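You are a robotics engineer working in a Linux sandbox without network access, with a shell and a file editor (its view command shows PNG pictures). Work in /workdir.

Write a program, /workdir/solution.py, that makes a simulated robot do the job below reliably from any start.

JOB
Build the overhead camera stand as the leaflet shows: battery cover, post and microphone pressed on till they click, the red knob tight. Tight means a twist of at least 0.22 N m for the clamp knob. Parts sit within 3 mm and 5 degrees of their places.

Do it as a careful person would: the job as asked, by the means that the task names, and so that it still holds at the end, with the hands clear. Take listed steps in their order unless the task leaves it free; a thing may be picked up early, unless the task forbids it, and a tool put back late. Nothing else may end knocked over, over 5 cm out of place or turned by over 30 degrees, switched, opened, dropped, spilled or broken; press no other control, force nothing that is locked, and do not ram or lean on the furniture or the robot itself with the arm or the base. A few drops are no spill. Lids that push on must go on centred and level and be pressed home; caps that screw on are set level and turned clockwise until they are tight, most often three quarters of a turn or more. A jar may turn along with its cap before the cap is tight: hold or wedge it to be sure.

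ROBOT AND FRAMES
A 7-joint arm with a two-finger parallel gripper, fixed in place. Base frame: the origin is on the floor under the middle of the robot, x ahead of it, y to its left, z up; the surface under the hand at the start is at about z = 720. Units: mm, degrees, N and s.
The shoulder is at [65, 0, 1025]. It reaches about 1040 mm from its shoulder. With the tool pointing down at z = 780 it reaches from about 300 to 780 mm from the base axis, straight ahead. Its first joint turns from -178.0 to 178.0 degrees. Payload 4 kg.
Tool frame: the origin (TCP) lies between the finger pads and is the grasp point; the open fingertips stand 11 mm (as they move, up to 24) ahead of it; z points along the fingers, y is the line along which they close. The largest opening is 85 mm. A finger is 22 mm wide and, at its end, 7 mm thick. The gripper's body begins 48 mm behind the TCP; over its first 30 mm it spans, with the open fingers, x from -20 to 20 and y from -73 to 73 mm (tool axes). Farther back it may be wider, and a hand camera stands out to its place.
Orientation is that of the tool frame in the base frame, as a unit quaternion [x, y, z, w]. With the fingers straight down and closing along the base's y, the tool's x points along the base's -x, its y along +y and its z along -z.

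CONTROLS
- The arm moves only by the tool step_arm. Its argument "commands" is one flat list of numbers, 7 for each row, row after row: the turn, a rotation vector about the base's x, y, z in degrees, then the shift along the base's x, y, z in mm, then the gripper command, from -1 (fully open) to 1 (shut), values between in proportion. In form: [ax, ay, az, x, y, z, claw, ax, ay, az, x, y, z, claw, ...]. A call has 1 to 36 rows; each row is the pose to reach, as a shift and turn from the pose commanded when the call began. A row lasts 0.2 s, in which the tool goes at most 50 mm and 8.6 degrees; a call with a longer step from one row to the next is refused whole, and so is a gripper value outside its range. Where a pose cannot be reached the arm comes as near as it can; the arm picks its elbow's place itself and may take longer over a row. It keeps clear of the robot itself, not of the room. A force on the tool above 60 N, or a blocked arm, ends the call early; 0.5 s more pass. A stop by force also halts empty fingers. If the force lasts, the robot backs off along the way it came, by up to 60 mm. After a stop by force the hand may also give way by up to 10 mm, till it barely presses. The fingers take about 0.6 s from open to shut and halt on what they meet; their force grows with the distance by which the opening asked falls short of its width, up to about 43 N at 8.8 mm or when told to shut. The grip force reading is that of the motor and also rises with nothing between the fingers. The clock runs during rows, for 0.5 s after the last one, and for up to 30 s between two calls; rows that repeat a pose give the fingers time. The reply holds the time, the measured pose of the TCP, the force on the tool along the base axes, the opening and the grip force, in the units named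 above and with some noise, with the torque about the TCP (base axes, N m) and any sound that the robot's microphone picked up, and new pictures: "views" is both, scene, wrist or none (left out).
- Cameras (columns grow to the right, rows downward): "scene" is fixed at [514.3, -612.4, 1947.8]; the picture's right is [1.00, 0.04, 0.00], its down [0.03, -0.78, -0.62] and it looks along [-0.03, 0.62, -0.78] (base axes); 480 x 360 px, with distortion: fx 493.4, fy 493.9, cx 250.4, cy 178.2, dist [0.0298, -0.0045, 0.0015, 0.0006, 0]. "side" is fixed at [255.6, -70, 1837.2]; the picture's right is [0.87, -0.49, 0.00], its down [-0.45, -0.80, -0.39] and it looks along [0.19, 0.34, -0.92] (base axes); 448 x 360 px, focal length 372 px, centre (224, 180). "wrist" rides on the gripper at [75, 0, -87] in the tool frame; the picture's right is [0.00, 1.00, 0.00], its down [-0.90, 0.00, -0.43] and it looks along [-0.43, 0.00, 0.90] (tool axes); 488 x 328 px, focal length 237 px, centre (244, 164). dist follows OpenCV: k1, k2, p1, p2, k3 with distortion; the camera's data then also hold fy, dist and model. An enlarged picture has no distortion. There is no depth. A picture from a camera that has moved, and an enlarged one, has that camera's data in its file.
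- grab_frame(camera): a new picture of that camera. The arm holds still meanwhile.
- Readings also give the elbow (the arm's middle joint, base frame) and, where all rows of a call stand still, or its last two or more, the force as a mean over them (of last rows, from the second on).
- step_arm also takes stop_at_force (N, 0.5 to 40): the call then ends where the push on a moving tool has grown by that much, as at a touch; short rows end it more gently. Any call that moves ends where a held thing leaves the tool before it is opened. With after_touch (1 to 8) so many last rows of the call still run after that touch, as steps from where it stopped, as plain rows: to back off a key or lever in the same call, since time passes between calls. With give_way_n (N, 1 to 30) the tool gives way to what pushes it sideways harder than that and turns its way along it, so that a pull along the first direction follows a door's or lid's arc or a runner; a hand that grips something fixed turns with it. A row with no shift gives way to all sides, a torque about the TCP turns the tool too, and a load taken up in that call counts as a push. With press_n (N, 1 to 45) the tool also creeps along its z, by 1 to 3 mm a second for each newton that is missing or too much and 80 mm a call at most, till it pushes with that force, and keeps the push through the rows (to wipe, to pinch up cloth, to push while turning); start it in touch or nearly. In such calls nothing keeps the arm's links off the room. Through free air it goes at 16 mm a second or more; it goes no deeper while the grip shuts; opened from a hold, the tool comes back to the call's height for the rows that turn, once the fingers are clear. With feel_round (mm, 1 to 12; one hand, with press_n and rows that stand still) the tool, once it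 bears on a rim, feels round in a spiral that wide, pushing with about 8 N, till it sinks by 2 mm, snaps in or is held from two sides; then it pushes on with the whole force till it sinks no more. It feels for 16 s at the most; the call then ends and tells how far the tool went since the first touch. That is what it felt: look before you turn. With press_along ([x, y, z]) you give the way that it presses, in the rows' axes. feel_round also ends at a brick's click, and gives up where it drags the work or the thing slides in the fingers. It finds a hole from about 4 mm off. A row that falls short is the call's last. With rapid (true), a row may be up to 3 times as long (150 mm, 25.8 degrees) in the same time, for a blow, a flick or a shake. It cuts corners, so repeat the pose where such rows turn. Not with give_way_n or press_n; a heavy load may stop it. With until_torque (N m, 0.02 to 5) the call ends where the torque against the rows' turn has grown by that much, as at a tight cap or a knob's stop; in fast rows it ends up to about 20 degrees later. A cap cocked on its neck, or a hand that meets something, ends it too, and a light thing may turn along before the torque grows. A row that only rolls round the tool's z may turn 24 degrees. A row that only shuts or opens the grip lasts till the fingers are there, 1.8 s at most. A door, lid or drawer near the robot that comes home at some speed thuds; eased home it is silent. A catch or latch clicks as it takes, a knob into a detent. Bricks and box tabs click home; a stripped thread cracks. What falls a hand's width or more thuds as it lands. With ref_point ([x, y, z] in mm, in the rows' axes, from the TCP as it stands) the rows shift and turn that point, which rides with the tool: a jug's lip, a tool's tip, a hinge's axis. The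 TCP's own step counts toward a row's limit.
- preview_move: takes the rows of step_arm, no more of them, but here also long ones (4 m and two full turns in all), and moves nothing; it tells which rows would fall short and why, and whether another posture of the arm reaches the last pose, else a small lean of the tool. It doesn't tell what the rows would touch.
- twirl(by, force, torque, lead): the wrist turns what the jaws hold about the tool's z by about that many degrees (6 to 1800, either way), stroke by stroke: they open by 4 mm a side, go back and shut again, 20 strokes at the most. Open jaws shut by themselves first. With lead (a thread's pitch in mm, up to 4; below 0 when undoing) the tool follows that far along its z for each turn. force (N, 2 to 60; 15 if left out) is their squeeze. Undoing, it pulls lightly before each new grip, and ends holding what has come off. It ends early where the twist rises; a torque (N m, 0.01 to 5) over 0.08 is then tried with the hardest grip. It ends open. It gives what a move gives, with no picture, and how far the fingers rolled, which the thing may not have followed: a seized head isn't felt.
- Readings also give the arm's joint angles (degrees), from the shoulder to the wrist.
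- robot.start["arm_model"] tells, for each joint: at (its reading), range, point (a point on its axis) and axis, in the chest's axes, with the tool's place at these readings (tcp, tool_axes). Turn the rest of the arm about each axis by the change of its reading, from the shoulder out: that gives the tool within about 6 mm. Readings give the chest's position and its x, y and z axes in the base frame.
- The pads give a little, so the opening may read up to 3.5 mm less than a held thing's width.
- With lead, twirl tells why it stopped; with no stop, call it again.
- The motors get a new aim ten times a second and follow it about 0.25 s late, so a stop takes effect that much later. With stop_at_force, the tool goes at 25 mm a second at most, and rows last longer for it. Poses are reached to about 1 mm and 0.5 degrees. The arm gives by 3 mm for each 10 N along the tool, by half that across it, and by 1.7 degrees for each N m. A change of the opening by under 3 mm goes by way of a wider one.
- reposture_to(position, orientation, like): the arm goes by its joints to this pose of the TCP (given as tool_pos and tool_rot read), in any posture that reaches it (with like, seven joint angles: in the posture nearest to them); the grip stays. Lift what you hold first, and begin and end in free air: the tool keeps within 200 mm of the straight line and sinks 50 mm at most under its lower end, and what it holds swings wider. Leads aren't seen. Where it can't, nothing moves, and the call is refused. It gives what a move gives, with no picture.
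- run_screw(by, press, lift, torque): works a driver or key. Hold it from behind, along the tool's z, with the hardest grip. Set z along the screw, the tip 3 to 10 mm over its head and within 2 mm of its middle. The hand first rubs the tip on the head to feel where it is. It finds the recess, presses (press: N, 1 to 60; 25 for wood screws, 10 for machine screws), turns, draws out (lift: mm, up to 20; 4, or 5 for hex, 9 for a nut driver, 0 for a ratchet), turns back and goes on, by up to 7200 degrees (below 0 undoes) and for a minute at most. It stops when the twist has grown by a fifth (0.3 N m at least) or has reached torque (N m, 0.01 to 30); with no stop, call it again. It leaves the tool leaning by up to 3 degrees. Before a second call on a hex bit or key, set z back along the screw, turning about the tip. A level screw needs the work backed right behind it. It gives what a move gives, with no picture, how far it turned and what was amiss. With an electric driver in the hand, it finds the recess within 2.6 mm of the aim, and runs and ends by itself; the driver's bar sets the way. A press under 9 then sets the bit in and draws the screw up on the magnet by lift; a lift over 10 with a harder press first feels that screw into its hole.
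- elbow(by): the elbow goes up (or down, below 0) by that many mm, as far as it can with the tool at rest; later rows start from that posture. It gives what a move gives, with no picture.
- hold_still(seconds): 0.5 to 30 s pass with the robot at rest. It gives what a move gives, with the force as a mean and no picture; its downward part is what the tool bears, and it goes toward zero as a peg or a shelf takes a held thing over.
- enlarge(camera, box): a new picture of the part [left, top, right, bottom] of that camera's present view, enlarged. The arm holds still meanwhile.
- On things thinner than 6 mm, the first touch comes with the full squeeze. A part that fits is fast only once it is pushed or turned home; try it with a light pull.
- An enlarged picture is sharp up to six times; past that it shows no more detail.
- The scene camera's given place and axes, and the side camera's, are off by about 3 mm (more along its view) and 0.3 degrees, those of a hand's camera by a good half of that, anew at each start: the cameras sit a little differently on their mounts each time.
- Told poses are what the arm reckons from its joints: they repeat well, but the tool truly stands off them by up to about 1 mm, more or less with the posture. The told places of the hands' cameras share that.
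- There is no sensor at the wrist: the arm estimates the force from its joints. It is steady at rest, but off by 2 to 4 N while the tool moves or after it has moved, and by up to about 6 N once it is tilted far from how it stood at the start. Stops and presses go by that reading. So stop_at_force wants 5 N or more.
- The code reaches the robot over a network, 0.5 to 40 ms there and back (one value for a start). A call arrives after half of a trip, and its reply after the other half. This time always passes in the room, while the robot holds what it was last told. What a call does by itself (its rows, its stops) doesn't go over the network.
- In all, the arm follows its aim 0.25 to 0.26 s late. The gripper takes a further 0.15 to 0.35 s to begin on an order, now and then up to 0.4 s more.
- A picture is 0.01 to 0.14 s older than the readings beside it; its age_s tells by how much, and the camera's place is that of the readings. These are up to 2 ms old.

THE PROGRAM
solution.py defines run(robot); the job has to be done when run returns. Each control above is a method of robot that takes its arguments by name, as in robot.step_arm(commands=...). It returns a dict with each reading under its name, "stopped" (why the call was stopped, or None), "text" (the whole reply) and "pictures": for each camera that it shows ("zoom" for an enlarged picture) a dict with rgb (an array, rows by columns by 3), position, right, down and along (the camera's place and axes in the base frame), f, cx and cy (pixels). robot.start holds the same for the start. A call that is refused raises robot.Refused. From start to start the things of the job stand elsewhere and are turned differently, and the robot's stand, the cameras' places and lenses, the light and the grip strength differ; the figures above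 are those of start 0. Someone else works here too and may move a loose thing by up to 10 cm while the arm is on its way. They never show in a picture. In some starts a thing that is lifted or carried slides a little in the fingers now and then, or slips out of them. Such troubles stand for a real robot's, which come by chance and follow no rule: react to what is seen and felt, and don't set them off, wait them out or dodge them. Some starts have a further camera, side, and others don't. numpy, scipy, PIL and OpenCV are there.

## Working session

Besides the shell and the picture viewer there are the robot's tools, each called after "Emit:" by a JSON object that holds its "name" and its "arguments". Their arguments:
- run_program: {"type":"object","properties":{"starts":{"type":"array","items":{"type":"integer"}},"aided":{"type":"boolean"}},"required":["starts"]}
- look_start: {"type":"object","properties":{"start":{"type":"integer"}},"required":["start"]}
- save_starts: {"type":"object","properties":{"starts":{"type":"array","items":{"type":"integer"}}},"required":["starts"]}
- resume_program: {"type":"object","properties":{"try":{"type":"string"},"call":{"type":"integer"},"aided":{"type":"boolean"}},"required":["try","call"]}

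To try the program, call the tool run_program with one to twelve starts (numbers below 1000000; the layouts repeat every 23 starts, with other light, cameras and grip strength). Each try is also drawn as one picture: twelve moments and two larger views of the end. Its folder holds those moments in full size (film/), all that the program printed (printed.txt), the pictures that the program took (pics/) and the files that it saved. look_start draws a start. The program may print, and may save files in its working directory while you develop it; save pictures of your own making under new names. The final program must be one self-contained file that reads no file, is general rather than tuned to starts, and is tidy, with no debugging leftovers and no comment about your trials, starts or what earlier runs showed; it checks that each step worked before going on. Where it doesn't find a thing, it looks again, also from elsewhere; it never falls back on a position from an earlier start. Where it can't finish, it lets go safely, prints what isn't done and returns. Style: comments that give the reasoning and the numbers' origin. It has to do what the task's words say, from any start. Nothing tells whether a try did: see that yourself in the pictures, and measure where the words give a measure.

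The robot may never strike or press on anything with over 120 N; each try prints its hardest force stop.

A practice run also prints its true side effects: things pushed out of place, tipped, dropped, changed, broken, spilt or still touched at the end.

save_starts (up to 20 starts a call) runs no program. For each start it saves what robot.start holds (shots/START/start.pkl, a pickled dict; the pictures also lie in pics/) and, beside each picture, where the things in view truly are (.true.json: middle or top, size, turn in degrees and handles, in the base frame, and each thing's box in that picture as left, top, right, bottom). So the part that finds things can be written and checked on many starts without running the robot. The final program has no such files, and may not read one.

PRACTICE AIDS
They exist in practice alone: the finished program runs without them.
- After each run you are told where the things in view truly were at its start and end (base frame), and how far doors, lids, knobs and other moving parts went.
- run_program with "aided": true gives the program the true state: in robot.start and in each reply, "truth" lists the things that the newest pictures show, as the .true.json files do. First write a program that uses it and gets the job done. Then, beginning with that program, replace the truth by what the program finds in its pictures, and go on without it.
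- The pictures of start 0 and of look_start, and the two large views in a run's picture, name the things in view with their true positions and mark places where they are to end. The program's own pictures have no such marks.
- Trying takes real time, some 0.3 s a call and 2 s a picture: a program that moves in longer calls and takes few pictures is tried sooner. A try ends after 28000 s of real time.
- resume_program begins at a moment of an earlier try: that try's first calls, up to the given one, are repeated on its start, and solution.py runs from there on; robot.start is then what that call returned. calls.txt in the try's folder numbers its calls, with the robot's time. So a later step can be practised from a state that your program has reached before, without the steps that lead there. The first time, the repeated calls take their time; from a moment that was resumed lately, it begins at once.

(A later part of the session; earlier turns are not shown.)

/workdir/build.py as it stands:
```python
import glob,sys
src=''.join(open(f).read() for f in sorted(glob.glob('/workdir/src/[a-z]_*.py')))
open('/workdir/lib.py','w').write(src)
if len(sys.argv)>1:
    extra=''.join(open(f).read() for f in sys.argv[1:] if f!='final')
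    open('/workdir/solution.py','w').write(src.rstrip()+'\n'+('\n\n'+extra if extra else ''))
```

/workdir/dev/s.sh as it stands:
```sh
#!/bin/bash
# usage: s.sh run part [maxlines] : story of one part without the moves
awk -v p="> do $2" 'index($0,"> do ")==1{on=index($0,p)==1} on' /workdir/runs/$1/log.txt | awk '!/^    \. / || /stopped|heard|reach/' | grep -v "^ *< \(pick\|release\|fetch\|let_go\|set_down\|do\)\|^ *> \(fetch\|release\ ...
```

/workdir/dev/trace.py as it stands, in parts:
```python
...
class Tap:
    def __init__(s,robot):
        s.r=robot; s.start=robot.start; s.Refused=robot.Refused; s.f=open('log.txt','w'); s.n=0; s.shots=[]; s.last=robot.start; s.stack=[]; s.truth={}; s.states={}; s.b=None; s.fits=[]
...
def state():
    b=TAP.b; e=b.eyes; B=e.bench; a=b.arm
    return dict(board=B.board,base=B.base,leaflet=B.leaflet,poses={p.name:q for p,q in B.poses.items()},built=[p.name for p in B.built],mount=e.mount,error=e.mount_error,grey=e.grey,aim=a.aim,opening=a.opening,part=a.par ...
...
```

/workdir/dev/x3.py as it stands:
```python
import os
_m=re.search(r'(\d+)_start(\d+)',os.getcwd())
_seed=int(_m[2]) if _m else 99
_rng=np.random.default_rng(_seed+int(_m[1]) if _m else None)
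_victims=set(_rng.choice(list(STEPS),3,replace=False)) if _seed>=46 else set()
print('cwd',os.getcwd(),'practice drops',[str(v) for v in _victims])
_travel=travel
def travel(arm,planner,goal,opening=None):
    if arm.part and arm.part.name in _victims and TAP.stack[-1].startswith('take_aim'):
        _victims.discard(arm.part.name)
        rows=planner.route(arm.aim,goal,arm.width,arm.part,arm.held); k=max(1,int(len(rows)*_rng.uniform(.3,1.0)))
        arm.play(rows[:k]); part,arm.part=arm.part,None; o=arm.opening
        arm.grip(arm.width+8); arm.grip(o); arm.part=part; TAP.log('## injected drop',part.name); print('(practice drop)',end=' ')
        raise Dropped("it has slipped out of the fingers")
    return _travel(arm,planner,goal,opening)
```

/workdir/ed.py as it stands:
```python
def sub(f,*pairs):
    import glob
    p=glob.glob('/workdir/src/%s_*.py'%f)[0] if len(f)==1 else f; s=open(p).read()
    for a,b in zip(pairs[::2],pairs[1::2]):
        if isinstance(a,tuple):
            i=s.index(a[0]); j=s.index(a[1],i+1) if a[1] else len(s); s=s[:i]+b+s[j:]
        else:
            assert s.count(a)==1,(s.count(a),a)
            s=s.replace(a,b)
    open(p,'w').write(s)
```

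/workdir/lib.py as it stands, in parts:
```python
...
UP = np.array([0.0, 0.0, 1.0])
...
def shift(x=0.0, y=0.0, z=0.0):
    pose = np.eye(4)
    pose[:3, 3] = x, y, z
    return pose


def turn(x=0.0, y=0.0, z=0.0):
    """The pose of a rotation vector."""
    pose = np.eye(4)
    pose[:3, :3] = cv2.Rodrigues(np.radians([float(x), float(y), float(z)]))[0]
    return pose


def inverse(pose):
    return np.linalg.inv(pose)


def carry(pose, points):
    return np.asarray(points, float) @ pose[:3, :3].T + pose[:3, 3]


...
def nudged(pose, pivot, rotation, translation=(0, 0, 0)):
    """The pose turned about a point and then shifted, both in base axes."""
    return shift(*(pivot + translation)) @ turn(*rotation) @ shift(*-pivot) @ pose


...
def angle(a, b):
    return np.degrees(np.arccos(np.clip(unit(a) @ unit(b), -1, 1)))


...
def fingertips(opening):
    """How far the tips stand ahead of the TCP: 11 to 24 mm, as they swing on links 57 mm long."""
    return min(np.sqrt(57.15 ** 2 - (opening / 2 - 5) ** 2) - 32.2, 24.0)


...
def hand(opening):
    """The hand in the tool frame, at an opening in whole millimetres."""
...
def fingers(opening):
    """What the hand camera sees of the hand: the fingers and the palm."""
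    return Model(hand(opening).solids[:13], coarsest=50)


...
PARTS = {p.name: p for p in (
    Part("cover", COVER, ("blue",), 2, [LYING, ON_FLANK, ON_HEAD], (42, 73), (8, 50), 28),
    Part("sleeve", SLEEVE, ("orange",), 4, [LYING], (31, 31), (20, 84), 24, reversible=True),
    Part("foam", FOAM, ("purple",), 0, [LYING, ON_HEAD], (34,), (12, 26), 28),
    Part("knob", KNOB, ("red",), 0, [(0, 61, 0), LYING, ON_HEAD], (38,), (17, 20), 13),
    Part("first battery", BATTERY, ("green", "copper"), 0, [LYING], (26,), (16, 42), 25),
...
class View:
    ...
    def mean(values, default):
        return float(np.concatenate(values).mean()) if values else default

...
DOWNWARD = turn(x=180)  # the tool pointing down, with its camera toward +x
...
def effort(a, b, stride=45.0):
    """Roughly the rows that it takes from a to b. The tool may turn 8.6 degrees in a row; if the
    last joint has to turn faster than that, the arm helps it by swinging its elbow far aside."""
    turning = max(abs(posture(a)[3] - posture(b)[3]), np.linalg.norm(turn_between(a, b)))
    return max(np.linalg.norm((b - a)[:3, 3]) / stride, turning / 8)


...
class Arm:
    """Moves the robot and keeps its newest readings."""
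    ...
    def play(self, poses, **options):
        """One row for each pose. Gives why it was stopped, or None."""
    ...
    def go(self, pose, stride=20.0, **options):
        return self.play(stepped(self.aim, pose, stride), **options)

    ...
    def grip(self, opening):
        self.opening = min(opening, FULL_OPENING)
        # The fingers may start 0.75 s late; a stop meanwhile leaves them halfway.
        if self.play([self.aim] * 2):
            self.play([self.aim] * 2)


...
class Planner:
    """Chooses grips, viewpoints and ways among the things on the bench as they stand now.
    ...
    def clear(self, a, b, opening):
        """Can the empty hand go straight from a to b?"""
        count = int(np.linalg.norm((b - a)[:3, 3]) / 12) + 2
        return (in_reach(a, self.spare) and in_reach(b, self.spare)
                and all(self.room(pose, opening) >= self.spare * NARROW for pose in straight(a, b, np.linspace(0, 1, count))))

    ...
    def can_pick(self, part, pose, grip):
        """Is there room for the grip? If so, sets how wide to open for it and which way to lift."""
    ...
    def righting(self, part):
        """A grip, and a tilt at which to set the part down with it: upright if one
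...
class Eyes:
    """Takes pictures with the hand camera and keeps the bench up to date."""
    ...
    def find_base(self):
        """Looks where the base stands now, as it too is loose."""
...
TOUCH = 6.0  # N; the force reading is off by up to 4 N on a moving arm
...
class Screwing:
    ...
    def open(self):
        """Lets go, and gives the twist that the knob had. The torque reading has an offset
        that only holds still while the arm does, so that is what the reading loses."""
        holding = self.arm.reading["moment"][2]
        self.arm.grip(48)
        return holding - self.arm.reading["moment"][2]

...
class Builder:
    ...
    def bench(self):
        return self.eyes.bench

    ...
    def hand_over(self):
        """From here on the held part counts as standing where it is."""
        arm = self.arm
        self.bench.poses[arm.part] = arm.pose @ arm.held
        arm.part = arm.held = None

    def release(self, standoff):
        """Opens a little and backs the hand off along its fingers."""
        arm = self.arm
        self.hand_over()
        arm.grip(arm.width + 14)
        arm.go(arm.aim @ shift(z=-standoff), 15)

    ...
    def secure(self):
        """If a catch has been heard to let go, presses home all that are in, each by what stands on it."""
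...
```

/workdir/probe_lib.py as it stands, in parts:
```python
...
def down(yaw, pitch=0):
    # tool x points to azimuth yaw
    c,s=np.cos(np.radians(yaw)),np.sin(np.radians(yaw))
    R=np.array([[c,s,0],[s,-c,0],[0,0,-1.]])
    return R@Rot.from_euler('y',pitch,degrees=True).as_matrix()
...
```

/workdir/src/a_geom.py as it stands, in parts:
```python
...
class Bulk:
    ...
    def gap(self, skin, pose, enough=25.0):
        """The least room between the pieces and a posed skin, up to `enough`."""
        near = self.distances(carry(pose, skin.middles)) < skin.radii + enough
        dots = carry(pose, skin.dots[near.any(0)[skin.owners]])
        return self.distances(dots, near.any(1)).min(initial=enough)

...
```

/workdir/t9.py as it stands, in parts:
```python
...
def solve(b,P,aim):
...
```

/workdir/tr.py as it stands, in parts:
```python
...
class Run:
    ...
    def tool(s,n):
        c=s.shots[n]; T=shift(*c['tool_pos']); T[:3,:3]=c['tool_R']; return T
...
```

```bash
cd /workdir && cat > dev/x4.py <<'EOF'
def run(robot):
    arm=Arm(robot); arm.opening=59; T=arm.pose
    def hub():
        p=robot.enlarge(camera='wrist',box=[150,150,338,276])['pictures']['zoom']['rgb'].astype(float).sum(2)
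        row=p[20:40,120:370].mean(0); dark=row<(row.min()+row.max())/2
        return np.flatnonzero(dark).mean()
    out=[]; last=None; rng=np.random.default_rng(1)
    for k in range(60):
        d,tx,ty=(0,0,0) if k==0 else (rng.uniform(-5,1.5),rng.normal()*1.0,rng.normal()*2)
        P=T@shift(z=d)@turn(tx,ty,0)
        if k: arm.go(P,4)
        arm.grip(0); w=arm.reading['width']
        arm.play([shift(z=z)@P for z in (7,14,21,28,35,28,14,7,0)]); arm.grip(50); h=hub()
        out.append('%.1f:%.0f'%(19+d,h))
        if abs(h-(last or 108))>12: out.append('STUCK %.1f %.1f'%(tx,ty)); break
        last=h
    print(' '.join(out))
EOF
python3 build.py dev/x4.py
```

```text
(no output)
```

Emit:
{"name": "resume_program", "arguments": {"try": "024_start23", "call": 222}}

```text
start 23: the program ran to its end; ended at 377 s after 4 calls; force stops 0; side effects: stand boom is still touched; picture: runs/028_start23/film.png
truly, at the start (base frame, mm): green battery middle [263.0, 501.0, 757.0], turned -74.0 degrees; green battery middle [262.0, 309.0, 757.0], turned 146.0 degrees; spacer sleeve middle [117.0, 318.0, 766.0], turned -135.0 degrees; camera boom middle [262.0, 216.0, 751.0], turned 132.0 degrees; wide washer middle [523.0, 56.0, 741.0], turned -45.0 degrees; brass counterweight middle [747.0, -64.0, 731.0], turned -22.0 degrees; spot lamp middle [843.0, 57.0, 739.0], turned 82.0 degrees; small camera middle [701.0, 154.0, 754.0], turned 120.0 degrees; foam windscreen middle [716.0, 65.0, 752.0], turned 0.0 degrees; battery cover middle [221.0, 629.0, 754.0], turned 0.0 degrees; stand post middle [155.0, 482.0, 813.0], turned 6.0 degrees; clamp knob middle [613.0, -44.0, 745.0], turned 71.0 degrees; pencil microphone middle [240.0,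 537.0, 769.0], turned -45.0 degrees
truly, at the end (base frame, mm): spacer sleeve middle [479.0, 325.0, 826.0], turned -135.0 degrees; camera boom middle [267.0, 221.0, 753.0], turned 132.0 degrees; wide washer middle [523.0, 56.0, 741.0], turned -45.0 degrees; brass counterweight middle [747.0, -64.0, 731.0], turned -22.0 degrees; spot lamp middle [843.0, 57.0, 739.0], turned 82.0 degrees; small camera middle [701.0, 154.0, 754.0], turned 120.0 degrees; foam windscreen middle [716.0, 65.0, 752.0], turned 0.0 degrees; battery cover middle [484.0, 201.0, 772.0], turned -45.0 degrees; stand post middle [480.0, 325.0, 826.0], turned -45.0 degrees; clamp knob middle [613.0, -44.0, 745.0], turned 71.0 degrees; pencil microphone middle [240.0, 537.0, 769.0], turned -45.0 degrees; camera parts board middle [438.0, 240.0, 740.0], turned -45.0 degrees; camera stand base middle [477.0, 279.0, 752.0], turned -45.0 degrees
19.0:81 STUCK 0.0 0.0
```

```bash
cd /workdir && cat > dev/x4.py <<'EOF'
def run(robot):
    arm=Arm(robot); arm.opening=59; T=arm.pose; eyes=Eyes(robot,arm)
    def hub():
        p=robot.enlarge(camera='wrist',box=[150,150,338,276])['pictures']['zoom']['rgb'].astype(float).sum(2)
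        row=p[20:40,120:370].mean(0); dark=row<(row.min()+row.max())/2
        return np.flatnonzero(dark).mean()
    def stuck():
        arm.grip(0); arm.grip(50); return abs(hub()-108)>12
    def free(P):
        for name,moves in [('y%d'%a,[shift(z=a*.6)@P@turn(y=s*a*k/2) for s in (1,-1) for k in (1,2,2,1,0)]) for a in (2,4,7,10)]+[('x%d'%a,[P@turn(x=s*a*k/2) for s in (1,-1) for k in (1,2,2,1,0)]) for a in (4,8,14)]:
            arm.play(moves+[P,P]); arm.go(P)
            a=hub(); arm.grip(58); b=hub(); arm.grip(50)
            if abs(a-b)<6: return name
    out=[]; rng=np.random.default_rng(1)
    for k in range(100):
        d,y,yaw=(0,0,0) if k==0 else (rng.uniform(-.7,.7)-3.5*(k%2),(-1)**(k//2)*rng.uniform(0,1),rng.normal()*.5)
        P=T@shift(0,y,d)@turn(z=yaw)
        if k: arm.opening=59; arm.play([P]*3)
        arm.grip(0); z=arm.reading['tool_pos'][2]; arm.grip(50); h=hub()
        if abs(h-108)>12:
            f=free(P); out.append('#%d %.1f STUCK %d freed by %s;'%(k,777.45-z,h,f))
            if not f: break
    print(k,' '.join(out))
EOF
python3 build.py dev/x4.py
```

```text
(no output)
```

Emit:
{"name": "resume_program", "arguments": {"try": "024_start23", "call": 222}}

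```text
start 23: the program ran to its end; ended at 802 s after 412 calls; force stops 0; side effects: none; picture: runs/029_start23/film.png
truly, at the start (base frame, mm): green battery middle [263.0, 501.0, 757.0], turned -74.0 degrees; green battery middle [262.0, 309.0, 757.0], turned 146.0 degrees; spacer sleeve middle [117.0, 318.0, 766.0], turned -135.0 degrees; camera boom middle [262.0, 216.0, 751.0], turned 132.0 degrees; wide washer middle [523.0, 56.0, 741.0], turned -45.0 degrees; brass counterweight middle [747.0, -64.0, 731.0], turned -22.0 degrees; spot lamp middle [843.0, 57.0, 739.0], turned 82.0 degrees; small camera middle [701.0, 154.0, 754.0], turned 120.0 degrees; foam windscreen middle [716.0, 65.0, 752.0], turned 0.0 degrees; battery cover middle [221.0, 629.0, 754.0], turned 0.0 degrees; stand post middle [155.0, 482.0, 813.0], turned 6.0 degrees; clamp knob middle [613.0, -44.0, 745.0], turned 71.0 degrees; pencil microphone middle [240.0, 537.0, 769.0], turned -45.0 degrees
truly, at the end (base frame, mm): spacer sleeve middle [479.0, 325.0, 826.0], turned -135.0 degrees; camera boom middle [256.0, 222.0, 751.0], turned 132.0 degrees; wide washer middle [523.0, 56.0, 741.0], turned -45.0 degrees; brass counterweight middle [747.0, -64.0, 731.0], turned -22.0 degrees; spot lamp middle [843.0, 57.0, 739.0], turned 82.0 degrees; small camera middle [701.0, 154.0, 754.0], turned 120.0 degrees; foam windscreen middle [716.0, 65.0, 752.0], turned 0.0 degrees; battery cover middle [484.0, 201.0, 772.0], turned -45.0 degrees; stand post middle [480.0, 325.0, 826.0], turned -45.0 degrees; clamp knob middle [613.0, -44.0, 745.0], turned 71.0 degrees; pencil microphone middle [240.0, 537.0, 769.0], turned -45.0 degrees; camera parts board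 middle [438.0, 240.0, 740.0], turned -45.0 degrees; camera stand base middle [477.0, 279.0, 752.0], turned -45.0 degrees
99 #0 19.2 STUCK 81 freed by y4;
```

```bash
cd /workdir && cat > dev/x4.py <<'EOF'
def run(robot):
    arm=Arm(robot); arm.opening=0; T=arm.pose
    def show(tag): r=arm.reading; print(tag,np.round((inverse(T)@arm.pose)[:3,3],1),np.round(T[:3,:3].T@r['wrist_force'],1),r['width'],r['finger_force'],r.get('heard') or '',hub())
    def hub():
        p=robot.enlarge(camera='wrist',box=[150,150,338,276])['pictures']['zoom']['rgb'].astype(float).sum(2)
        row=p[20:40,120:370].mean(0); dark=row<(row.min()+row.max())/2
        return np.flatnonzero(dark).max()
    show('start')
    arm.grip(50); show('open')
    pads=carry(T,(0,0,12))
    for a in (6,9):
        arm.play([nudged(T,pads,s*a*k/2*T[:3,1]) for s in (1,-1) for k in (1,2,2,1,0)]); show('rock%d'%a)
    for k in range(2): arm.go(shift(z=8)@arm.aim); show('up')
EOF
python3 build.py dev/x4.py
```

```text
(no output)
```

Emit:
{"name": "resume_program", "arguments": {"try": "024_start23", "call": 233}}

```text
start 23: the program ran to its end; ended at 399 s after 11 calls; force stops 0; side effects: none; picture: runs/030_start23/film.png
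truly, at the start (base frame, mm): green battery middle [263.0, 501.0, 757.0], turned -74.0 degrees; green battery middle [262.0, 309.0, 757.0], turned 146.0 degrees; spacer sleeve middle [117.0, 318.0, 766.0], turned -135.0 degrees; camera boom middle [262.0, 216.0, 751.0], turned 132.0 degrees; wide washer middle [523.0, 56.0, 741.0], turned -45.0 degrees; brass counterweight middle [747.0, -64.0, 731.0], turned -22.0 degrees; spot lamp middle [843.0, 57.0, 739.0], turned 82.0 degrees; small camera middle [701.0, 154.0, 754.0], turned 120.0 degrees; foam windscreen middle [716.0, 65.0, 752.0], turned 0.0 degrees; battery cover middle [221.0, 629.0, 754.0], turned 0.0 degrees; stand post middle [155.0, 482.0, 813.0], turned 6.0 degrees; clamp knob middle [613.0, -44.0, 745.0], turned 71.0 degrees; pencil microphone middle [240.0, 537.0, 769.0], turned -45.0 degrees
truly, at the end (base frame, mm): spacer sleeve middle [479.0, 322.0, 827.0], turned -135.0 degrees; camera boom middle [506.0, 296.0, 889.0], turned -44.0 degrees; wide washer middle [523.0, 56.0, 741.0], turned -45.0 degrees; brass counterweight middle [747.0, -64.0, 731.0], turned -22.0 degrees; spot lamp middle [843.0, 57.0, 739.0], turned 82.0 degrees; small camera middle [701.0, 154.0, 754.0], turned 120.0 degrees; foam windscreen middle [716.0, 65.0, 752.0], turned 0.0 degrees; battery cover middle [483.0, 200.0, 772.0], turned -44.0 degrees; stand post middle [480.0, 322.0, 827.0], turned -44.0 degrees; clamp knob middle [613.0, -44.0, 745.0], turned 71.0 degrees; pencil microphone middle [240.0, 537.0, 769.0], turned -45.0 degrees; camera stand base middle [475.0, 278.0, 752.0], turned -44.0 degrees; camera parts board middle [438.0, 240.0, 740.0], turned -45.0 degrees; camera stand leaflet middle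 [682.0, 540.0, 853.0], turned -44.0 degrees
start [-0.  0. -0.] [-1.1 -2.5  0.5] 36.0 38.7  221
open [ 0.8  4.2 -0.2] [-2.   4.8  2.7] 49.3 0.1  208
rock6 [0.8 0.1 0.2] [-0.  -2.4 -0.5] 50.4 0.1 pop 217
rock9 [ 0.3  0.5 -0.9] [ 0.7 -1.4 -1.7] 50.4 0.1  214
up [ 0.5  0.1 -8.2] [ 0.7 -0.5 -1.7] 50.4 0.0  212
up [  0.3  -0.2 -16.3] [-0.5 -1.4  0.5] 50.4 0.1  212
```

```bash
cd /workdir && cat > tmp/q.py <<'EOF'
from ed import sub
sub('h', ("    def release", "    def set_down"), '''    def release(self, standoff):
        """Opens a little and backs the hand off along its fingers."""
        arm, before, rocks = self.arm, self.arm.pose, 0
        self.hand_over()
        arm.grip(arm.width + 14)
        # If a pad stays caught on a fitted part, opening pulls the hand aside. It is rocked free, gently at first.
        while abs((inverse(before) @ arm.pose)[1, 3]) > 2 and rocks < 4:
            rocks += 1
            swivels = rocks * np.array([1, 2, 2, 1, 0, -1, -2, -2, -1, 0])
            arm.play([before @ PADS @ turn(y=swivel) @ inverse(PADS) for swivel in swivels])
        arm.go(arm.aim @ shift(z=-standoff), 15)
        if rocks:
            self.eyes.find_base()
            self.secure()

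''',
"""        if not arm.go(tool, 4, stop_at_force=1.5 * TOUCH):
            arm.go(shift(*way) @ tool""", """        self.bench.snags.append(tool)  # should this not help, it is no use doing it again
        if not arm.go(tool, 4, stop_at_force=1.5 * TOUCH):
            arm.go(shift(*way) @ tool""")
sub('e', "DOWNWARD = turn(x=180)", "PADS = shift(z=12)  # in the tool frame: about where they bear on a part\nDOWNWARD = turn(x=180)")
sub('g', "pads = tool @ shift(z=12)", "pads = tool @ PADS")
sub('d', "self.snags = []  # tool poses that something unseen kept the hand from reaching", "self.snags = []  # tool poses that have been tried in vain")
sub('b', '''    reversible: it is the same upside down.
''', '''    reversible: it is the same upside down.
    handles: where else it can be taken out of a tight spot, each as (x, width across y).
''', "waist, depth, reversible=False):", "waist, depth, reversible=False, handles=()):",
"        self.widths, self.waist, self.depth, self.reversible = widths, waist, depth, reversible\n",
"        self.widths, self.waist, self.depth = widths, waist, depth\n        self.reversible, self.handles = reversible, dict(handles)\n",
"(35,), (8, 16), 19),", "(35,), (8, 16), 19,\n         handles=[(-40, 28), (40, 50), (80, 50), (125, 50)]),")
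sub('f', """    z and comes in `pitch` degrees off it.\"\"\"
""", """    z and comes in `pitch` degrees off it. With an `x`, it takes the handle there instead.\"\"\"
""", ("    def __init__(self, part, spin, pitch, height, depth):", "        self.standoff"), """    def __init__(self, part, spin, pitch, height, depth, x=0):
        self.width = part.handles[x] if x else part.widths[-1 if spin % 180 else 0]
        self.tool = (shift(x, 0, height) @ turn(z=spin) @ turn(y=pitch)
                     @ shift(z=fingertips(self.width) - depth) @ DOWNWARD)
""",
("                options += [(cost + abs(height", "        for _, tilt, *shape"), """                holds = itertools.product(heights, (20, 14, 10, 7, 4, 2), (0, *part.handles))
                options += [(cost + abs(height - heights.mean()) / 40 + 8 / depth + abs(x) / 100, tilt,
                             spin, pitch, height, depth, x) for height, depth, x in holds if abs(abs(pitch) - tilt) < 72]
""",
"""            if (model.bulk.gap(hand(grip.width + 8).skin, grip.tool) > 2 and self.can_pick(part, pose, grip)
""", """            bites = model.bulk.gap(hand(grip.width - 4).skin, grip.tool @ shift(z=-3)) < 0
            if (bites and model.bulk.gap(hand(grip.width + 8).skin, grip.tool) > 2 and self.can_pick(part, pose, grip)
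""",
"""        if any(effort(tool, snag, 4) < 3 for snag in self.bench.snags):
            return False
""", """        if self.snagged(tool):
            return False
""",
"    def route(self", '''    def snagged(self, tool):
        return any(effort(tool, snag, 4) < 3 for snag in self.bench.snags)

    def route(self''',
"""                if tool is not None and self.clear(tool, tool @ shift(z=-60), 0):
""", """                if (tool is not None and itself.gap(hand(0).skin, shift(*12 * ahead) @ tool) < 0
                        and not self.snagged(tool) and self.clear(tool, tool @ shift(z=-60), 0)):
""")
EOF
python3 -c "exec(open('tmp/q.py').read())" && python3 build.py dev/trace.py && sed -n '/^class Bulk/,/^class Model/p' src/a_geom.py | head -60; cat t9.py | head -40
```

```text
class Bulk:
    """The room that some posed models take up, as boxes and cylinders."""

    def __init__(self, posed):
        pieces = [(s, pose) for model, pose in posed for s in model.solids]
        self.axes = np.array([pose[:3, :3] for _, pose in pieces]).reshape(-1, 3, 3)
        self.middle = np.array([carry(pose, s.middle) for s, pose in pieces]).reshape(-1, 1, 3)
        self.half = np.array([s.half for s, _ in pieces]).reshape(-1, 1, 3)
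        self.is_round = np.array([s.is_round for s, _ in pieces], bool)

    @property
    def tops(self):
        return self.middle[:, 0, 2] + (np.abs(self.axes[:, 2]) * self.half[:, 0]).sum(1)

    def distances(self, points, which=slice(None)):
        """From each piece to each point; below zero inside."""
        local = (points - self.middle[which]) @ self.axes[which]
        half, is_round = self.half[which], self.is_round[which]
        out = np.abs(local) - half
        out[is_round, :, 0] = np.hypot(local[is_round, :, 0], local[is_round, :, 1]) - half[is_round, :, 0]
        out[is_round, :, 1] = -1e3
        return np.linalg.norm(np.maximum(out, 0), axis=2) + np.minimum(out.max(2), 0)

    def gap(self, skin, pose, enough=25.0):
        """The least room between the pieces and a posed skin, up to `enough`."""
        near = self.distances(carry(pose, skin.middles)) < skin.radii + enough
        dots = carry(pose, skin.dots[near.any(0)[skin.owners]])
        return self.distances(dots, near.any(1)).min(initial=enough)

    def hides(self, points, eye):
        """For each piece and point: does the piece stand between it and the eye?"""
        start = (points - self.middle) @ self.axes
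        way = unit(eye - points) @ self.axes + 1e-9
        a, b = (-self.half - start) / way, (self.half - start) / way
        enter, leave = np.minimum(a, b).max(2), np.maximum(a, b).min(2)
        if self.is_round.any():
            s, w = start[self.is_round, :, :2], way[self.is_round, :, :2]
            ww, sw = (w * w).sum(2), (s * w).sum(2)
            chord = np.sqrt(np.maximum(sw ** 2 - ww * ((s * s).sum(2) - self.half[self.is_round, :, 0] ** 2), 0))
            enter[self.is_round] = np.maximum(enter[self.is_round], (-sw - chord) / ww)
            leave[self.is_round] = np.minimum(leave[self.is_round], (-sw + chord) / ww)
        # Merely grazing a piece, as an edge does where two pieces join, hides nothing.
        return np.minimum(leave, np.linalg.norm(eye - points, axis=1)) - np.maximum(enter, 0) > 0.4


# offline: parts dropped near the stand, rolled till they meet something; can the planner get them?
from tr import *
def solve(b,P,aim):
    story=[]; st=STEPS[P.name]
    for k in range(5):
        for sp in (1,.3):
            pl=Planner(b,P,sp); g=pl.fitting_grip(st,b.seat(st)@shift(z=st.bears)) or pl.righting(P)[0]
            if g: break
        try:
            if g:
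                tool=b.poses[P]@g.tool; Planner(b).route(aim,tool@shift(z=-g.standoff),g.opening)
                pl.route(shift(*g.lift)@tool,aim,g.width,P,inverse(g.tool)); return True,story
            t,w=Planner(b,P,.5).shoving(P)
            if t is None: return False,story+['stuck']
            Planner(b).route(aim,t@shift(z=-60),0)
        except Setback as e: return False,story+['route']
        story.append(np.round(w@b.base[:3,:3])[:2].tolist()); b.poses[P]=b.rested(P.model,shift(*w-4*unit(w))@b.poses[P])
    return False,story
def drop(b,P,r):
    O=Planner(b,P).obstacles; m=P.model
    while 1:
        rest=P.rests[r.integers(len(P.rests)) if r.random()<.4 or len(P.rests)<2 else 1] if m is not BOOM else P.rests[0]
        p=b.rested(m,b.base@shift(r.uniform(-170,170),r.uniform(-110,130),50)@turn(z=r.uniform(0,360))@rest@shift(*-m.middle))
        if O.gap(m.skin,p)>0.3 and np.ptp(b.level(carry(p,m.middle)+circle(12,0)))==0 and abs(carry(p,m.corners)[:,2].min()-b.level(carry(p,m.middle)))<1: break
    if not P.sides and abs(p[2,2])<.1:
        d=np.cross(p[:3,2],UP)
        for _ in range(r.integers(20,200)):
            q=shift(*d)@p
            if O.gap(m.skin,q)<0.2 or carry(inverse(b.board),q[:3,3])[1]<-140: break
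            p=b.rested(m,q) if O.gap(m.skin,b.rested(m,q))>.2 else q
    return p
if __name__=='__main__':
  if sys.argv[1]=='real':
    for r,p in (('23','second battery'),('2','foam'),('6','foam'),('8','foam')):
        R=Run('022_start'+r); b=R.bench(10**6); t0=time.time(); print(r,solve(b,PARTS[p],R.state(10**6)['aim']),round(time.time()-t0),flush=True)
  else:
    Rs=[Run('022_start'+r) for r in ('2','6','8','26')]
    for R in Rs: R.shots=None
    ok=0; pushed=0; seeds=range(int(sys.argv[1]),int(sys.argv[2]))
    for seed in seeds:
```

```bash
cd /workdir && cat > tmp/q.py <<'EOF'
from ed import sub
sub('f', """            bites = model.bulk.gap(hand(grip.width - 4).skin, grip.tool @ shift(z=-3)) < 0
            if (bites and model.bulk.gap""", """            if shape[-1] and model.bulk.gap(hand(grip.width - 4).skin, grip.tool @ shift(z=-4)) > 0:
                continue  # the pads would miss that handle
            if (model.bulk.gap""")
EOF
python3 -c "exec(open('tmp/q.py').read())" && python3 build.py dev/trace.py && cat > tmp/q.py <<'EOF'
from t9 import *
R=Run('024_start23'); b=R.bench(251); P=PARTS['boom']; t0=time.time()
g,tilt=Planner(b,P).righting(P); print(g and (g.tool[:3,3],angle(g.tool[:3,2],-UP),g.opening,g.lift),tilt,time.time()-t0)
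print(solve(b,P,R.state(251)['aim']))
EOF
export OMP_NUM_THREADS=1; (python3 -c "exec(open('tmp/q.py').read())"; python3 t9.py real) & timeout 500 python3 t9.py 0 40 | tail -12; wait
```

```text
(array([80.  ,  0.  , 23.34]), np.float64(0.0), 74, array([ 0.,  0., 35.])) 0 1.2230353355407715
(True, [])
23 (True, [[-22.0, 13.0]]) 28
2 (True, [[13.0, 48.0]]) 30
6 (True, [[31.0, 116.0]]) 31
8 (True, [[80.0, -0.0], [22.0, 12.0], [77.0, 21.0]]) 77
21 weight [74. -1. 32.] [0.85 0.53 0.  ] [[-24.0, -7.0], 'stuck'] 63
24 mic [21. 23. 21.] [-0.92 -0.39  0.  ] ['stuck'] 113
ok 38 pushed 3 of 40
```

```bash
cd /workdir && python3 build.py dev/trace.py dev/x3.py && cp -r src bak/src_031
```

```text
(no output)
```

Emit:
{"name": "run_program", "arguments": {"starts": [49,50,51,53,56,57], "aided": true}}

```text
start 49: the program ran to its end; ended at 1533 s after 1110 calls; force stops 0; side effects: none; picture: runs/031_start49/film.png
truly, at the start (base frame, mm): green battery middle [322.0, 199.0, 757.0], turned -2.0 degrees; green battery middle [288.0, 566.0, 757.0], turned 98.0 degrees; spacer sleeve middle [329.0, 525.0, 778.0], turned -98.0 degrees; camera boom middle [170.0, 312.0, 751.0], turned 132.0 degrees; wide washer middle [523.0, 56.0, 741.0], turned -45.0 degrees; brass counterweight middle [795.0, 65.0, 743.0], turned 139.0 degrees; spot lamp middle [764.0, -18.0, 736.0], turned 82.0 degrees; small camera middle [351.0, 125.0, 754.0], turned 84.0 degrees; foam windscreen middle [544.0, -53.0, 752.0], turned 68.0 degrees; battery cover middle [107.0, 511.0, 754.0], turned 0.0 degrees; stand post middle [131.0, 624.0, 733.0], turned 135.0 degrees; clamp knob middle [697.0, -81.0, 736.0], turned 109.0 degrees; pencil microphone middle [240.0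, 537.0, 769.0], turned -45.0 degrees; camera parts board middle [438.0, 240.0, 740.0], turned -45.0 degrees; camera stand base middle [477.0, 279.0, 752.0], turned -45.0 degrees
truly, at the end (base frame, mm): green battery middle [494.0, 190.0, 769.0], turned -111.0 degrees; green battery middle [473.0, 211.0, 769.0], turned 112.0 degrees; spacer sleeve middle [479.0, 323.0, 826.0], turned -46.0 degrees; camera boom middle [502.0, 301.0, 891.0], turned -45.0 degrees; wide washer middle [479.0, 325.0, 895.0], turned -50.0 degrees; brass counterweight middle [524.0, 289.0, 893.0], turned 169.0 degrees; spot lamp middle [764.0, -18.0, 736.0], turned 82.0 degrees; small camera middle [352.0, 125.0, 754.0], turned 84.0 degrees; foam windscreen middle [544.0, -53.0, 752.0], turned 68.0 degrees; battery cover middle [483.0, 200.0, 772.0], turned 135.0 degrees; stand post middle [479.0, 324.0, 826.0], turned 135.0 degrees; clamp knob middle [479.0, 324.0, 910.0], turned -161.0 degrees; pencil microphone middle [240.0, 537.0, 769.0], turned -45.0 degrees
truly, parts that move: door lever turns from 0 (shut) to 40 (open) degrees: -0 at the start, -0 to -0 on the way, -0 at the end
cwd /workdir/runs/031_start49 practice drops ['lamp', 'weight', 'first battery']
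(practice drop) first battery: it has slipped out of the fingers
sleeve: it has slipped out of the fingers
boom: it has been moved
(practice drop) weight: it has slipped out of the fingers
weight: it is nowhere to be seen
weight: it is nowhere to be seen
weight: it is nowhere to be seen
weight: it is nowhere to be seen
weight: it is nowhere to be seen
weight: it is nowhere to be seen
weight: it is nowhere to be seen
Gave up: it is nowhere to be seen
Not done: the weight isn't in place; the lamp isn't in place; the camera isn't in place; the mic isn't in place; the foam isn't in place

start 50: the program ran to its end; ended at 1347 s after 749 calls; force stops 0; side effects: none; picture: runs/031_start50/film.png
truly, at the start (base frame, mm): green battery middle [136.0, 491.0, 745.0], turned -40.0 degrees; green battery middle [421.0, 432.0, 757.0], turned 124.0 degrees; spacer sleeve middle [355.0, 349.0, 778.0], turned -149.0 degrees; camera boom middle [431.0, 128.0, 751.0], turned 129.0 degrees; wide washer middle [558.0, 21.0, 741.0], turned -45.0 degrees; brass counterweight middle [624.0, -105.0, 743.0], turned 68.0 degrees; spot lamp middle [627.0, 33.0, 748.0], turned 56.0 degrees; small camera middle [738.0, -10.0, 754.0], turned -36.0 degrees; foam windscreen middle [766.0, 122.0, 752.0], turned 22.0 degrees; battery cover middle [322.0, 448.0, 760.0], turned 154.0 degrees; stand post middle [275.0, 240.0, 813.0], turned -58.0 degrees; clamp knob middle [786.0, -78.0, 733.0], turned -82.0 degrees; pencil microphone middle [275.0, 501.0, 769.0], turned -45.0 degrees; camera stand base middle [512.0, 243.0, 752.0], turned -45.0 degrees; camera parts board middle [473.0, 204.0, 740.0], turned -45.0 degrees; camera stand leaflet middle [676.0, 477.0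, 853.0], turned -48.0 degrees
truly, at the end (base frame, mm): green battery middle [529.0, 155.0, 769.0], turned -166.0 degrees; green battery middle [508.0, 177.0, 769.0], turned 85.0 degrees; spacer sleeve middle [516.0, 290.0, 826.0], turned -136.0 degrees; camera boom middle [539.0, 267.0, 891.0], turned -45.0 degrees; wide washer middle [515.0, 290.0, 895.0], turned -52.0 degrees; brass counterweight middle [468.0, 339.0, 893.0], turned 95.0 degrees; spot lamp middle [555.0, 250.0, 886.0], turned 32.0 degrees; small camera middle [598.0, 207.0, 888.0], turned -45.0 degrees; foam windscreen middle [409.0, 275.0, 813.0], turned 87.0 degrees; battery cover middle [519.0, 166.0, 772.0], turned 135.0 degrees; stand post middle [515.0, 290.0, 826.0], turned -45.0 degrees; clamp knob middle [515.0, 290.0, 910.0], turned 33.0 degrees; pencil microphone middle [409.0, 275.0, 782.0], turned -18.0 degrees; camera stand base middle [512.0, 244.0, 752.0], turned -45.0 degrees; camera parts board middle [473.0, 205.0, 740.0], turned -45.0 degrees
cwd /workdir/runs/031_start50 practice drops ['first battery', 'foam', 'boom']
(practice drop) first battery: it has slipped out of the fingers
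(practice drop) boom: it has slipped out of the fingers
(practice drop) foam: it has slipped out of the fingers
foam: the fingers didn't close on it
foam: it has slipped out of the fingers
The stand is built.

start 51: the program ran to its end; ended at 1300 s after 773 calls; force stops 0; side effects: none; picture: runs/031_start51/film.png
truly, at the start (base frame, mm): green battery middle [130.0, 464.0, 757.0], turned 19.0 degrees; green battery middle [42.0, 508.0, 757.0], turned 151.0 degrees; spacer sleeve middle [177.0, 593.0, 778.0], turned -131.0 degrees; camera boom middle [305.0, 315.0, 751.0], turned -45.0 degrees; wide washer middle [452.0, 197.0, 741.0], turned -45.0 degrees; brass counterweight middle [479.0, 69.0, 743.0], turned 105.0 degrees; spot lamp middle [595.0, 115.0, 748.0], turned 179.0 degrees; small camera middle [590.0, 255.0, 754.0], turned -168.0 degrees; foam windscreen middle [735.0, 144.0, 736.0], turned -131.0 degrees; battery cover middle [337.0, 661.0, 755.0], turned 87.0 degrees; stand post middle [88.0, 719.0, 801.0], turned 124.0 degrees; clamp knob middle [699.0, 285.0, 733.0], turned 29.0 degrees; pencil microphone middle [169.0, 678.0, 769.0], turned -45.0 degrees; camera parts board middle [367.0, 381.0, 740.0], turned -45.0 degrees; camera stand base middle [406.0, 420.0, 752.0], turned -45.0 degrees
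truly, at the end (base frame, mm): green battery middle [402.0, 353.0, 769.0], turned -12.0 degrees; green battery middle [423.0, 332.0, 769.0], turned 17.0 degrees; spacer sleeve middle [408.0, 466.0, 826.0], turned -134.0 degrees; camera boom middle [432.0, 443.0, 891.0], turned -46.0 degrees; wide washer middle [409.0, 467.0, 895.0], turned -142.0 degrees; brass counterweight middle [361.0, 515.0, 893.0], turned -86.0 degrees; spot lamp middle [449.0, 425.0, 886.0], turned -90.0 degrees; small camera middle [491.0, 382.0, 888.0], turned 134.0 degrees; foam windscreen middle [303.0, 452.0, 813.0], turned 72.0 degrees; battery cover middle [412.0, 342.0, 772.0], turned -45.0 degrees; stand post middle [409.0, 466.0, 826.0], turned 136.0 degrees; clamp knob middle [409.0, 466.0, 910.0], turned 45.0 degrees; pencil microphone middle [303.0, 452.0, 782.0], turned -35.0 degrees; camera parts board middle [367.0, 381.0, 740.0], turned -45.0 degrees; camera stand base middle [405.0, 420.0, 752.0], turned -45.0 degrees
cwd /workdir/runs/031_start51 practice drops ['mic', 'knob', 'weight']
first battery: it has slipped out of the fingers
(practice drop) knob: it has slipped out of the fingers
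(practice drop) weight: it has slipped out of the fingers
(practice drop) mic: it has slipped out of the fingers
The stand is built.

start 53: the program ran to its end; ended at 635 s after 400 calls; force stops 0; side effects: none; picture: runs/031_start53/film.png
truly, at the start (base frame, mm): green battery middle [177.0, 327.0, 745.0], turned -98.0 degrees; green battery middle [120.0, 387.0, 745.0], turned 116.0 degrees; spacer sleeve middle [203.0, 554.0, 778.0], turned 116.0 degrees; camera boom middle [341.0, 280.0, 751.0], turned -45.0 degrees; wide washer middle [487.0, 162.0, 741.0], turned -45.0 degrees; brass counterweight middle [358.0, 150.0, 731.0], turned -149.0 degrees; spot lamp middle [750.0, 114.0, 736.0], turned 60.0 degrees; small camera middle [485.0, 72.0, 754.0], turned 64.0 degrees; foam windscreen middle [711.0, 228.0, 752.0], turned 27.0 degrees; battery cover middle [62.0, 497.0, 760.0], turned 137.0 degrees; stand post middle [53.0, 610.0, 801.0], turned -136.0 degrees; clamp knob middle [646.0, 280.0, 745.0], turned -19.0 degrees; pencil microphone middle [204.0, 643.0, 769.0], turned -45.0 degrees
truly, at the end (base frame, mm): green battery middle [459.0, 297.0, 769.0], turned 142.0 degrees; green battery middle [437.0, 318.0, 769.0], turned 84.0 degrees; spacer sleeve middle [445.0, 431.0, 826.0], turned 44.0 degrees; camera boom middle [469.0, 407.0, 890.0], turned -45.0 degrees; wide washer middle [445.0, 431.0, 897.0], turned -21.0 degrees; brass counterweight middle [358.0, 150.0, 731.0], turned -149.0 degrees; spot lamp middle [750.0, 114.0, 736.0], turned 60.0 degrees; small camera middle [485.0, 72.0, 754.0], turned 64.0 degrees; foam windscreen middle [711.0, 228.0, 752.0], turned 27.0 degrees; battery cover middle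 [449.0, 307.0, 772.0], turned -45.0 degrees; stand post middle [445.0, 431.0, 826.0], turned 135.0 degrees; clamp knob middle [646.0, 280.0, 745.0], turned -19.0 degrees; pencil microphone middle [204.0, 643.0, 769.0], turned -45.0 degrees; camera parts board middle [402.0, 346.0, 740.0], turned -45.0 degrees; camera stand base middle [442.0, 385.0, 752.0], turned -45.0 degrees
cwd /workdir/runs/031_start53 practice drops ['knob', 'weight', 'cover']
(practice drop) cover: it has slipped out of the fingers
washer: it doesn't sit in its place
washer: the fingers didn't close on it
washer: the fingers didn't close on it
washer: the fingers didn't close on it
washer: the fingers didn't close on it
washer: the fingers didn't close on it
washer: the fingers didn't close on it
washer: the fingers didn't close on it
Gave up: the fingers didn't close on it
Not done: the washer isn't in place; the knob isn't in place; the weight isn't in place; the lamp isn't in place; the camera isn't in place; the mic isn't in place; the foam isn't in place

start 56: the program ran to its end; ended at 1294 s after 931 calls; force stops 0; side effects: none; picture: runs/031_start56/film.png
truly, at the start (base frame, mm): green battery middle [349.0, 315.0, 757.0], turned 47.0 degrees; green battery middle [421.0, 520.0, 757.0], turned -172.0 degrees; spacer sleeve middle [161.0, 586.0, 766.0], turned 94.0 degrees; camera boom middle [354.0, 188.0, 751.0], turned -35.0 degrees; wide washer middle [558.0, 91.0, 741.0], turned -45.0 degrees; brass counterweight middle [755.0, 177.0, 743.0], turned 35.0 degrees; spot lamp middle [810.0, 19.0, 736.0], turned 20.0 degrees; small camera middle [618.0, 110.0, 754.0], turned -41.0 degrees; foam windscreen middle [721.0, -73.0, 740.0], turned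 89.0 degrees; battery cover middle [247.0, 648.0, 748.0], turned -153.0 degrees; stand post middle [306.0, 446.0, 813.0], turned -23.0 degrees; clamp knob middle [786.0, 112.0, 745.0], turned 62.0 degrees; pencil microphone middle [275.0, 572.0, 769.0], turned -45.0 degrees; camera parts board middle [473.0, 275.0, 740.0], turned -45.0 degrees; camera stand base middle [512.0, 314.0, 752.0], turned -45.0 degrees
truly, at the end (base frame, mm): green battery middle [530.0, 226.0, 769.0], turned -48.0 degrees; green battery middle [509.0, 247.0, 769.0], turned 160.0 degrees; spacer sleeve middle [515.0, 360.0, 826.0], turned 45.0 degrees; camera boom middle [540.0, 336.0, 890.0], turned -45.0 degrees; wide washer middle [541.0, 216.0, 802.0], turned -8.0 degrees; brass counterweight middle [755.0, 177.0, 743.0], turned 35.0 degrees; spot lamp middle [810.0, 19.0, 736.0], turned 20.0 degrees; small camera middle [618.0, 110.0, 754.0], turned -41.0 degrees; foam windscreen middle [721.0, -73.0, 740.0], turned 89.0 degrees; battery cover middle [519.0, 236.0, 772.0], turned 135.0 degrees; stand post middle [516.0, 360.0, 826.0], turned -45.0 degrees; clamp knob middle [786.0, 112.0, 745.0], turned 62.0 degrees; pencil microphone middle [275.0, 572.0, 769.0], turned -45.0 degrees; camera parts board middle [473.0, 275.0, 740.0], turned -45.0 degrees; camera stand base middle [512.0, 314.0, 752.0], turned -45.0 degrees
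cwd /workdir/runs/031_start56 practice drops ['washer', 'mic', 'first battery']
(practice drop) first battery: it has slipped out of the fingers
(practice drop) washer: it has slipped out of the fingers
washer: it is nowhere to be seen
washer: it is nowhere to be seen
washer: it is nowhere to be seen
washer: it is nowhere to be seen
washer: it is nowhere to be seen
washer: it is nowhere to be seen
washer: it is nowhere to be seen
Gave up: it is nowhere to be seen
Not done: the washer isn't in place; the knob isn't in place; the weight isn't in place; the lamp isn't in place; the camera isn't in place; the mic isn't in place; the foam isn't in place

start 57: the program ran to its end; ended at 1011 s after 533 calls; force stops 0; side effects: none; picture: runs/031_start57/film.png
truly, at the start (base frame, mm): green battery middle [323.0, 340.0, 757.0], turned 103.0 degrees; green battery middle [333.0, 456.0, 757.0], turned 69.0 degrees; spacer sleeve middle [114.0, 458.0, 778.0], turned 171.0 degrees; camera boom middle [390.0, 174.0, 751.0], turned 143.0 degrees; wide washer middle [558.0, 91.0, 741.0], turned -45.0 degrees; brass counterweight middle [829.0, 97.0, 743.0], turned 170.0 degrees; spot lamp middle [595.0, 24.0, 748.0], turned -115.0 degrees; small camera middle [705.0, 180.0, 754.0], turned -173.0 degrees; foam windscreen middle [683.0, 26.0, 752.0], turned -17.0 degrees; battery cover middle [331.0, 607.0, 760.0], turned -97.0 degrees; stand post middle [220.0, 521.0, 813.0], turned 111.0 degrees; clamp knob middle [629.0, -52.0, 745.0], turned -9.0 degrees; pencil microphone middle [275.0, 572.0, 769.0], turned -45.0 degrees; camera parts board middle [473.0, 275.0, 740.0], turned -45.0 degrees; camera stand base middle [512.0, 314.0, 752.0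], turned -45.0 degrees
truly, at the end (base frame, mm): green battery middle [508.0, 247.0, 769.0], turned 74.0 degrees; spacer sleeve middle [515.0, 360.0, 826.0], turned 135.0 degrees; camera boom middle [538.0, 337.0, 874.0], turned -44.0 degrees; wide washer middle [516.0, 359.0, 897.0], turned 0.0 degrees; brass counterweight middle [829.0, 97.0, 743.0], turned 170.0 degrees; spot lamp middle [595.0, 24.0, 748.0], turned -115.0 degrees; small camera middle [705.0, 180.0, 754.0], turned -173.0 degrees; foam windscreen middle [683.0, 26.0, 752.0], turned -17.0 degrees; battery cover middle [519.0, 236.0, 772.0], turned 135.0 degrees; stand post middle [516.0, 360.0, 826.0], turned 46.0 degrees; clamp knob middle [629.0, -52.0, 745.0], turned -9.0 degrees; pencil microphone middle [275.0, 572.0, 769.0], turned -45.0 degrees; camera parts board middle [473.0, 275.0, 740.0], turned -45.0 degrees; camera stand base middle [512.0, 314.0, 752.0], turned -45.0 degrees
truly, parts that move: door lever turns from 0 (shut) to 40 (open) degrees: -0 at the start, -0 to -0 on the way, -0 at the end
cwd /workdir/runs/031_start57 practice drops ['boom', 'cover', 'foam']
(practice drop) cover: it has slipped out of the fingers
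(practice drop) boom: it has slipped out of the fingers
washer: it doesn't sit in its place
washer: the fingers didn't close on it
washer: the fingers didn't close on it
washer: the fingers didn't close on it
washer: the fingers didn't close on it
washer: the fingers didn't close on it
washer: the fingers didn't close on it
washer: the fingers didn't close on it
Gave up: the fingers didn't close on it
Not done: the washer isn't in place; the knob isn't in place; the weight isn't in place; the lamp isn't in place; the camera isn't in place; the mic isn't in place; the foam isn't in place
```

```bash
cd /workdir; M=" zzz" dev/s.sh 031_start53 washer 34 | tail -26 | cut -c1-120; M=" zzz" dev/s.sh 031_start57 washer 30 | grep -A4 "> inspect" | cut -c1-120;  M=" zzz" dev/s.sh 031_start57 boom 60 | grep "boom" | cut -c1-110 | tail -24
```

```text
 match post 0.76 ERR [0.2 0.5 1. ] tilt 0.1/0 yaw -44.6/135.0
 < look_at_host post  
 match washer 0.87 ERR [0.6 0.9 0.5] tilt 0.4/1 yaw -134.5/-26.0
 match washer 0.87 ERR [0.6 1. 0.6] tilt 0.6/1 yaw -134.5/-26.0
 < look_at_held  held [0.3 -0. 18.5] [0.4 -0.1]
 < take_aim washer = [444.8 431.1 917.2]/179 ERR [0.2 0.5 1. ] tilt 0.1/0 yaw -44.6/135.0
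 > lower washer [444.8 431.1 917.2]/179 @ 283
 < lower washer = True 
 > inspect washer @ 289
 match washer 0.93 ERR [0. 0.7 1.7] tilt 0.6/5 yaw -44.5/-19.0
 match washer 0.95 ERR [0.1 0.6 2. ] tilt 2.2/5 yaw -99.9/-19.0
 < inspect washer = False 
! do SETBACK it doesn't sit in its place
> recover washer it doesn't sit in its place @ 293
 match base 0.73 ERR [1.5 0.8 0.2] tilt 0.1/0 yaw -45.1/-45.0
 match base 0.66 ERR [1.5 0.8 0.2] tilt 0.1/0 yaw -45.1/-45.0
 < find_base  ERR [1.5 0.8 0.2] tilt 0.1/0 yaw -45.1/-45.0
< recover washer  
> do washer @ 297
 match washer 0.92 ERR [0.1 0.4 1.8] tilt 2.3/5 yaw -109.4/-19.0
 < look_closely washer = True 
 < fitting_grip washer = grip(pitch 0 tcp [0. 0. 23.] open 56 lift [0. 0. 35.]) 
 > pick washer grip(pitch 0 tcp [0. 0. 23.] open 56 lift [0. 0. 35.]) @ 301
 match washer 0.95 ERR [0.2 0.6 1.8] tilt 2.3/5 yaw -109.4/-19.0
 ! pick SETBACK the fingers didn't close on it
 ! fetch SETBACK the fingers didn't close on it
 > inspect washer @ 421
 match washer 0.86 ERR [0.7 -0.2 1.5] tilt 2.7/5 yaw -44.3/0.0
 match washer 0.94 ERR [0.9 -0.1 2.7] tilt 9.5/5 yaw -50.1/0.0
 < inspect washer = False 
! do SETBACK it doesn't sit in its place
 match boom 0.80 ERR [-0.4 0.7 0.2] tilt 163.4/163 yaw -57.0/-57.0
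 match boom 0.67 ERR [0.2 0.6 -0.1] tilt 163.4/164 yaw -57.0/-57.0
 match boom 0.67 ERR [0.1 0.7 -0. ] tilt 163.4/164 yaw -57.0/-57.0
 match boom 0.74 ERR [-0.5 -1.1 -0. ] tilt 89.9/90 yaw 179.4/172.0
 match boom 0.74 ERR [-0.5 -1.1 0.2] tilt 89.9/90 yaw 177.6/172.0
 < stand_up boom = True 
 match boom 0.08 ERR [94.8 -54.5 115.8] tilt 87.7/178 yaw 160.2/-30.0
 < search boom = 0.61 [124. 434.6 754.6]/17824 ERR [0.8 0.3 -0.7] tilt 177.8/178 yaw -30.2/-30.0
 match boom 0.70 ERR [0.7 1.1 -0.6] tilt 177.7/178 yaw -30.2/-30.0
 < look_closely boom = True25 
 < fitting_grip boom  
 > stand_up boom 1.00 @ 298
 < righting boom = grip(pitch 130 tcp [-10. 0. -1.] open 59 lift [0. 0. 35.]) 90 
 > pick boom grip(pitch 130 tcp [-10. 0. -1.] open 59 lift [0. 0. 35.]) @ 298
 match boom 0.79 ERR [1. 0.3 -0.6] tilt 177.6/178 yaw -30.2/-30.0
 match boom 0.82 ERR [0.9 0.7 -0.1] tilt 177.1/177 yaw -29.9/-30.0
 match boom 0.84 ERR [-0.4 1.5 -0. ] tilt 177.1/177 yaw -29.9/-30.0
 match boom 0.94 ERR [-0.6 -0. -1.6] tilt 89.7/90 yaw 110.2/142.0
 match boom 0.86 ERR [-1.8 0.2 -0.1] tilt 89.0/90 yaw 136.8/142.0
 < stand_up boom = True 
 match boom 0.09 ERR [99.6 -26.5 125.7] tilt 88.5/176 yaw 105.9/-15.0
 < search boom = 0.48 [38.2 469.8 731.3]/409 ERR [-1.8 1.7 26.3] tilt 4.1/176 yaw -14.2/-15.0
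 match boom 0.56 ERR [-1.2 1. 27.6] tilt 4.5/176 yaw -14.5/-15.0
 match boom 0.48 ERR [-0.3 1.6 24.8] tilt 0.0/176 yaw -14.5/-15.0
```

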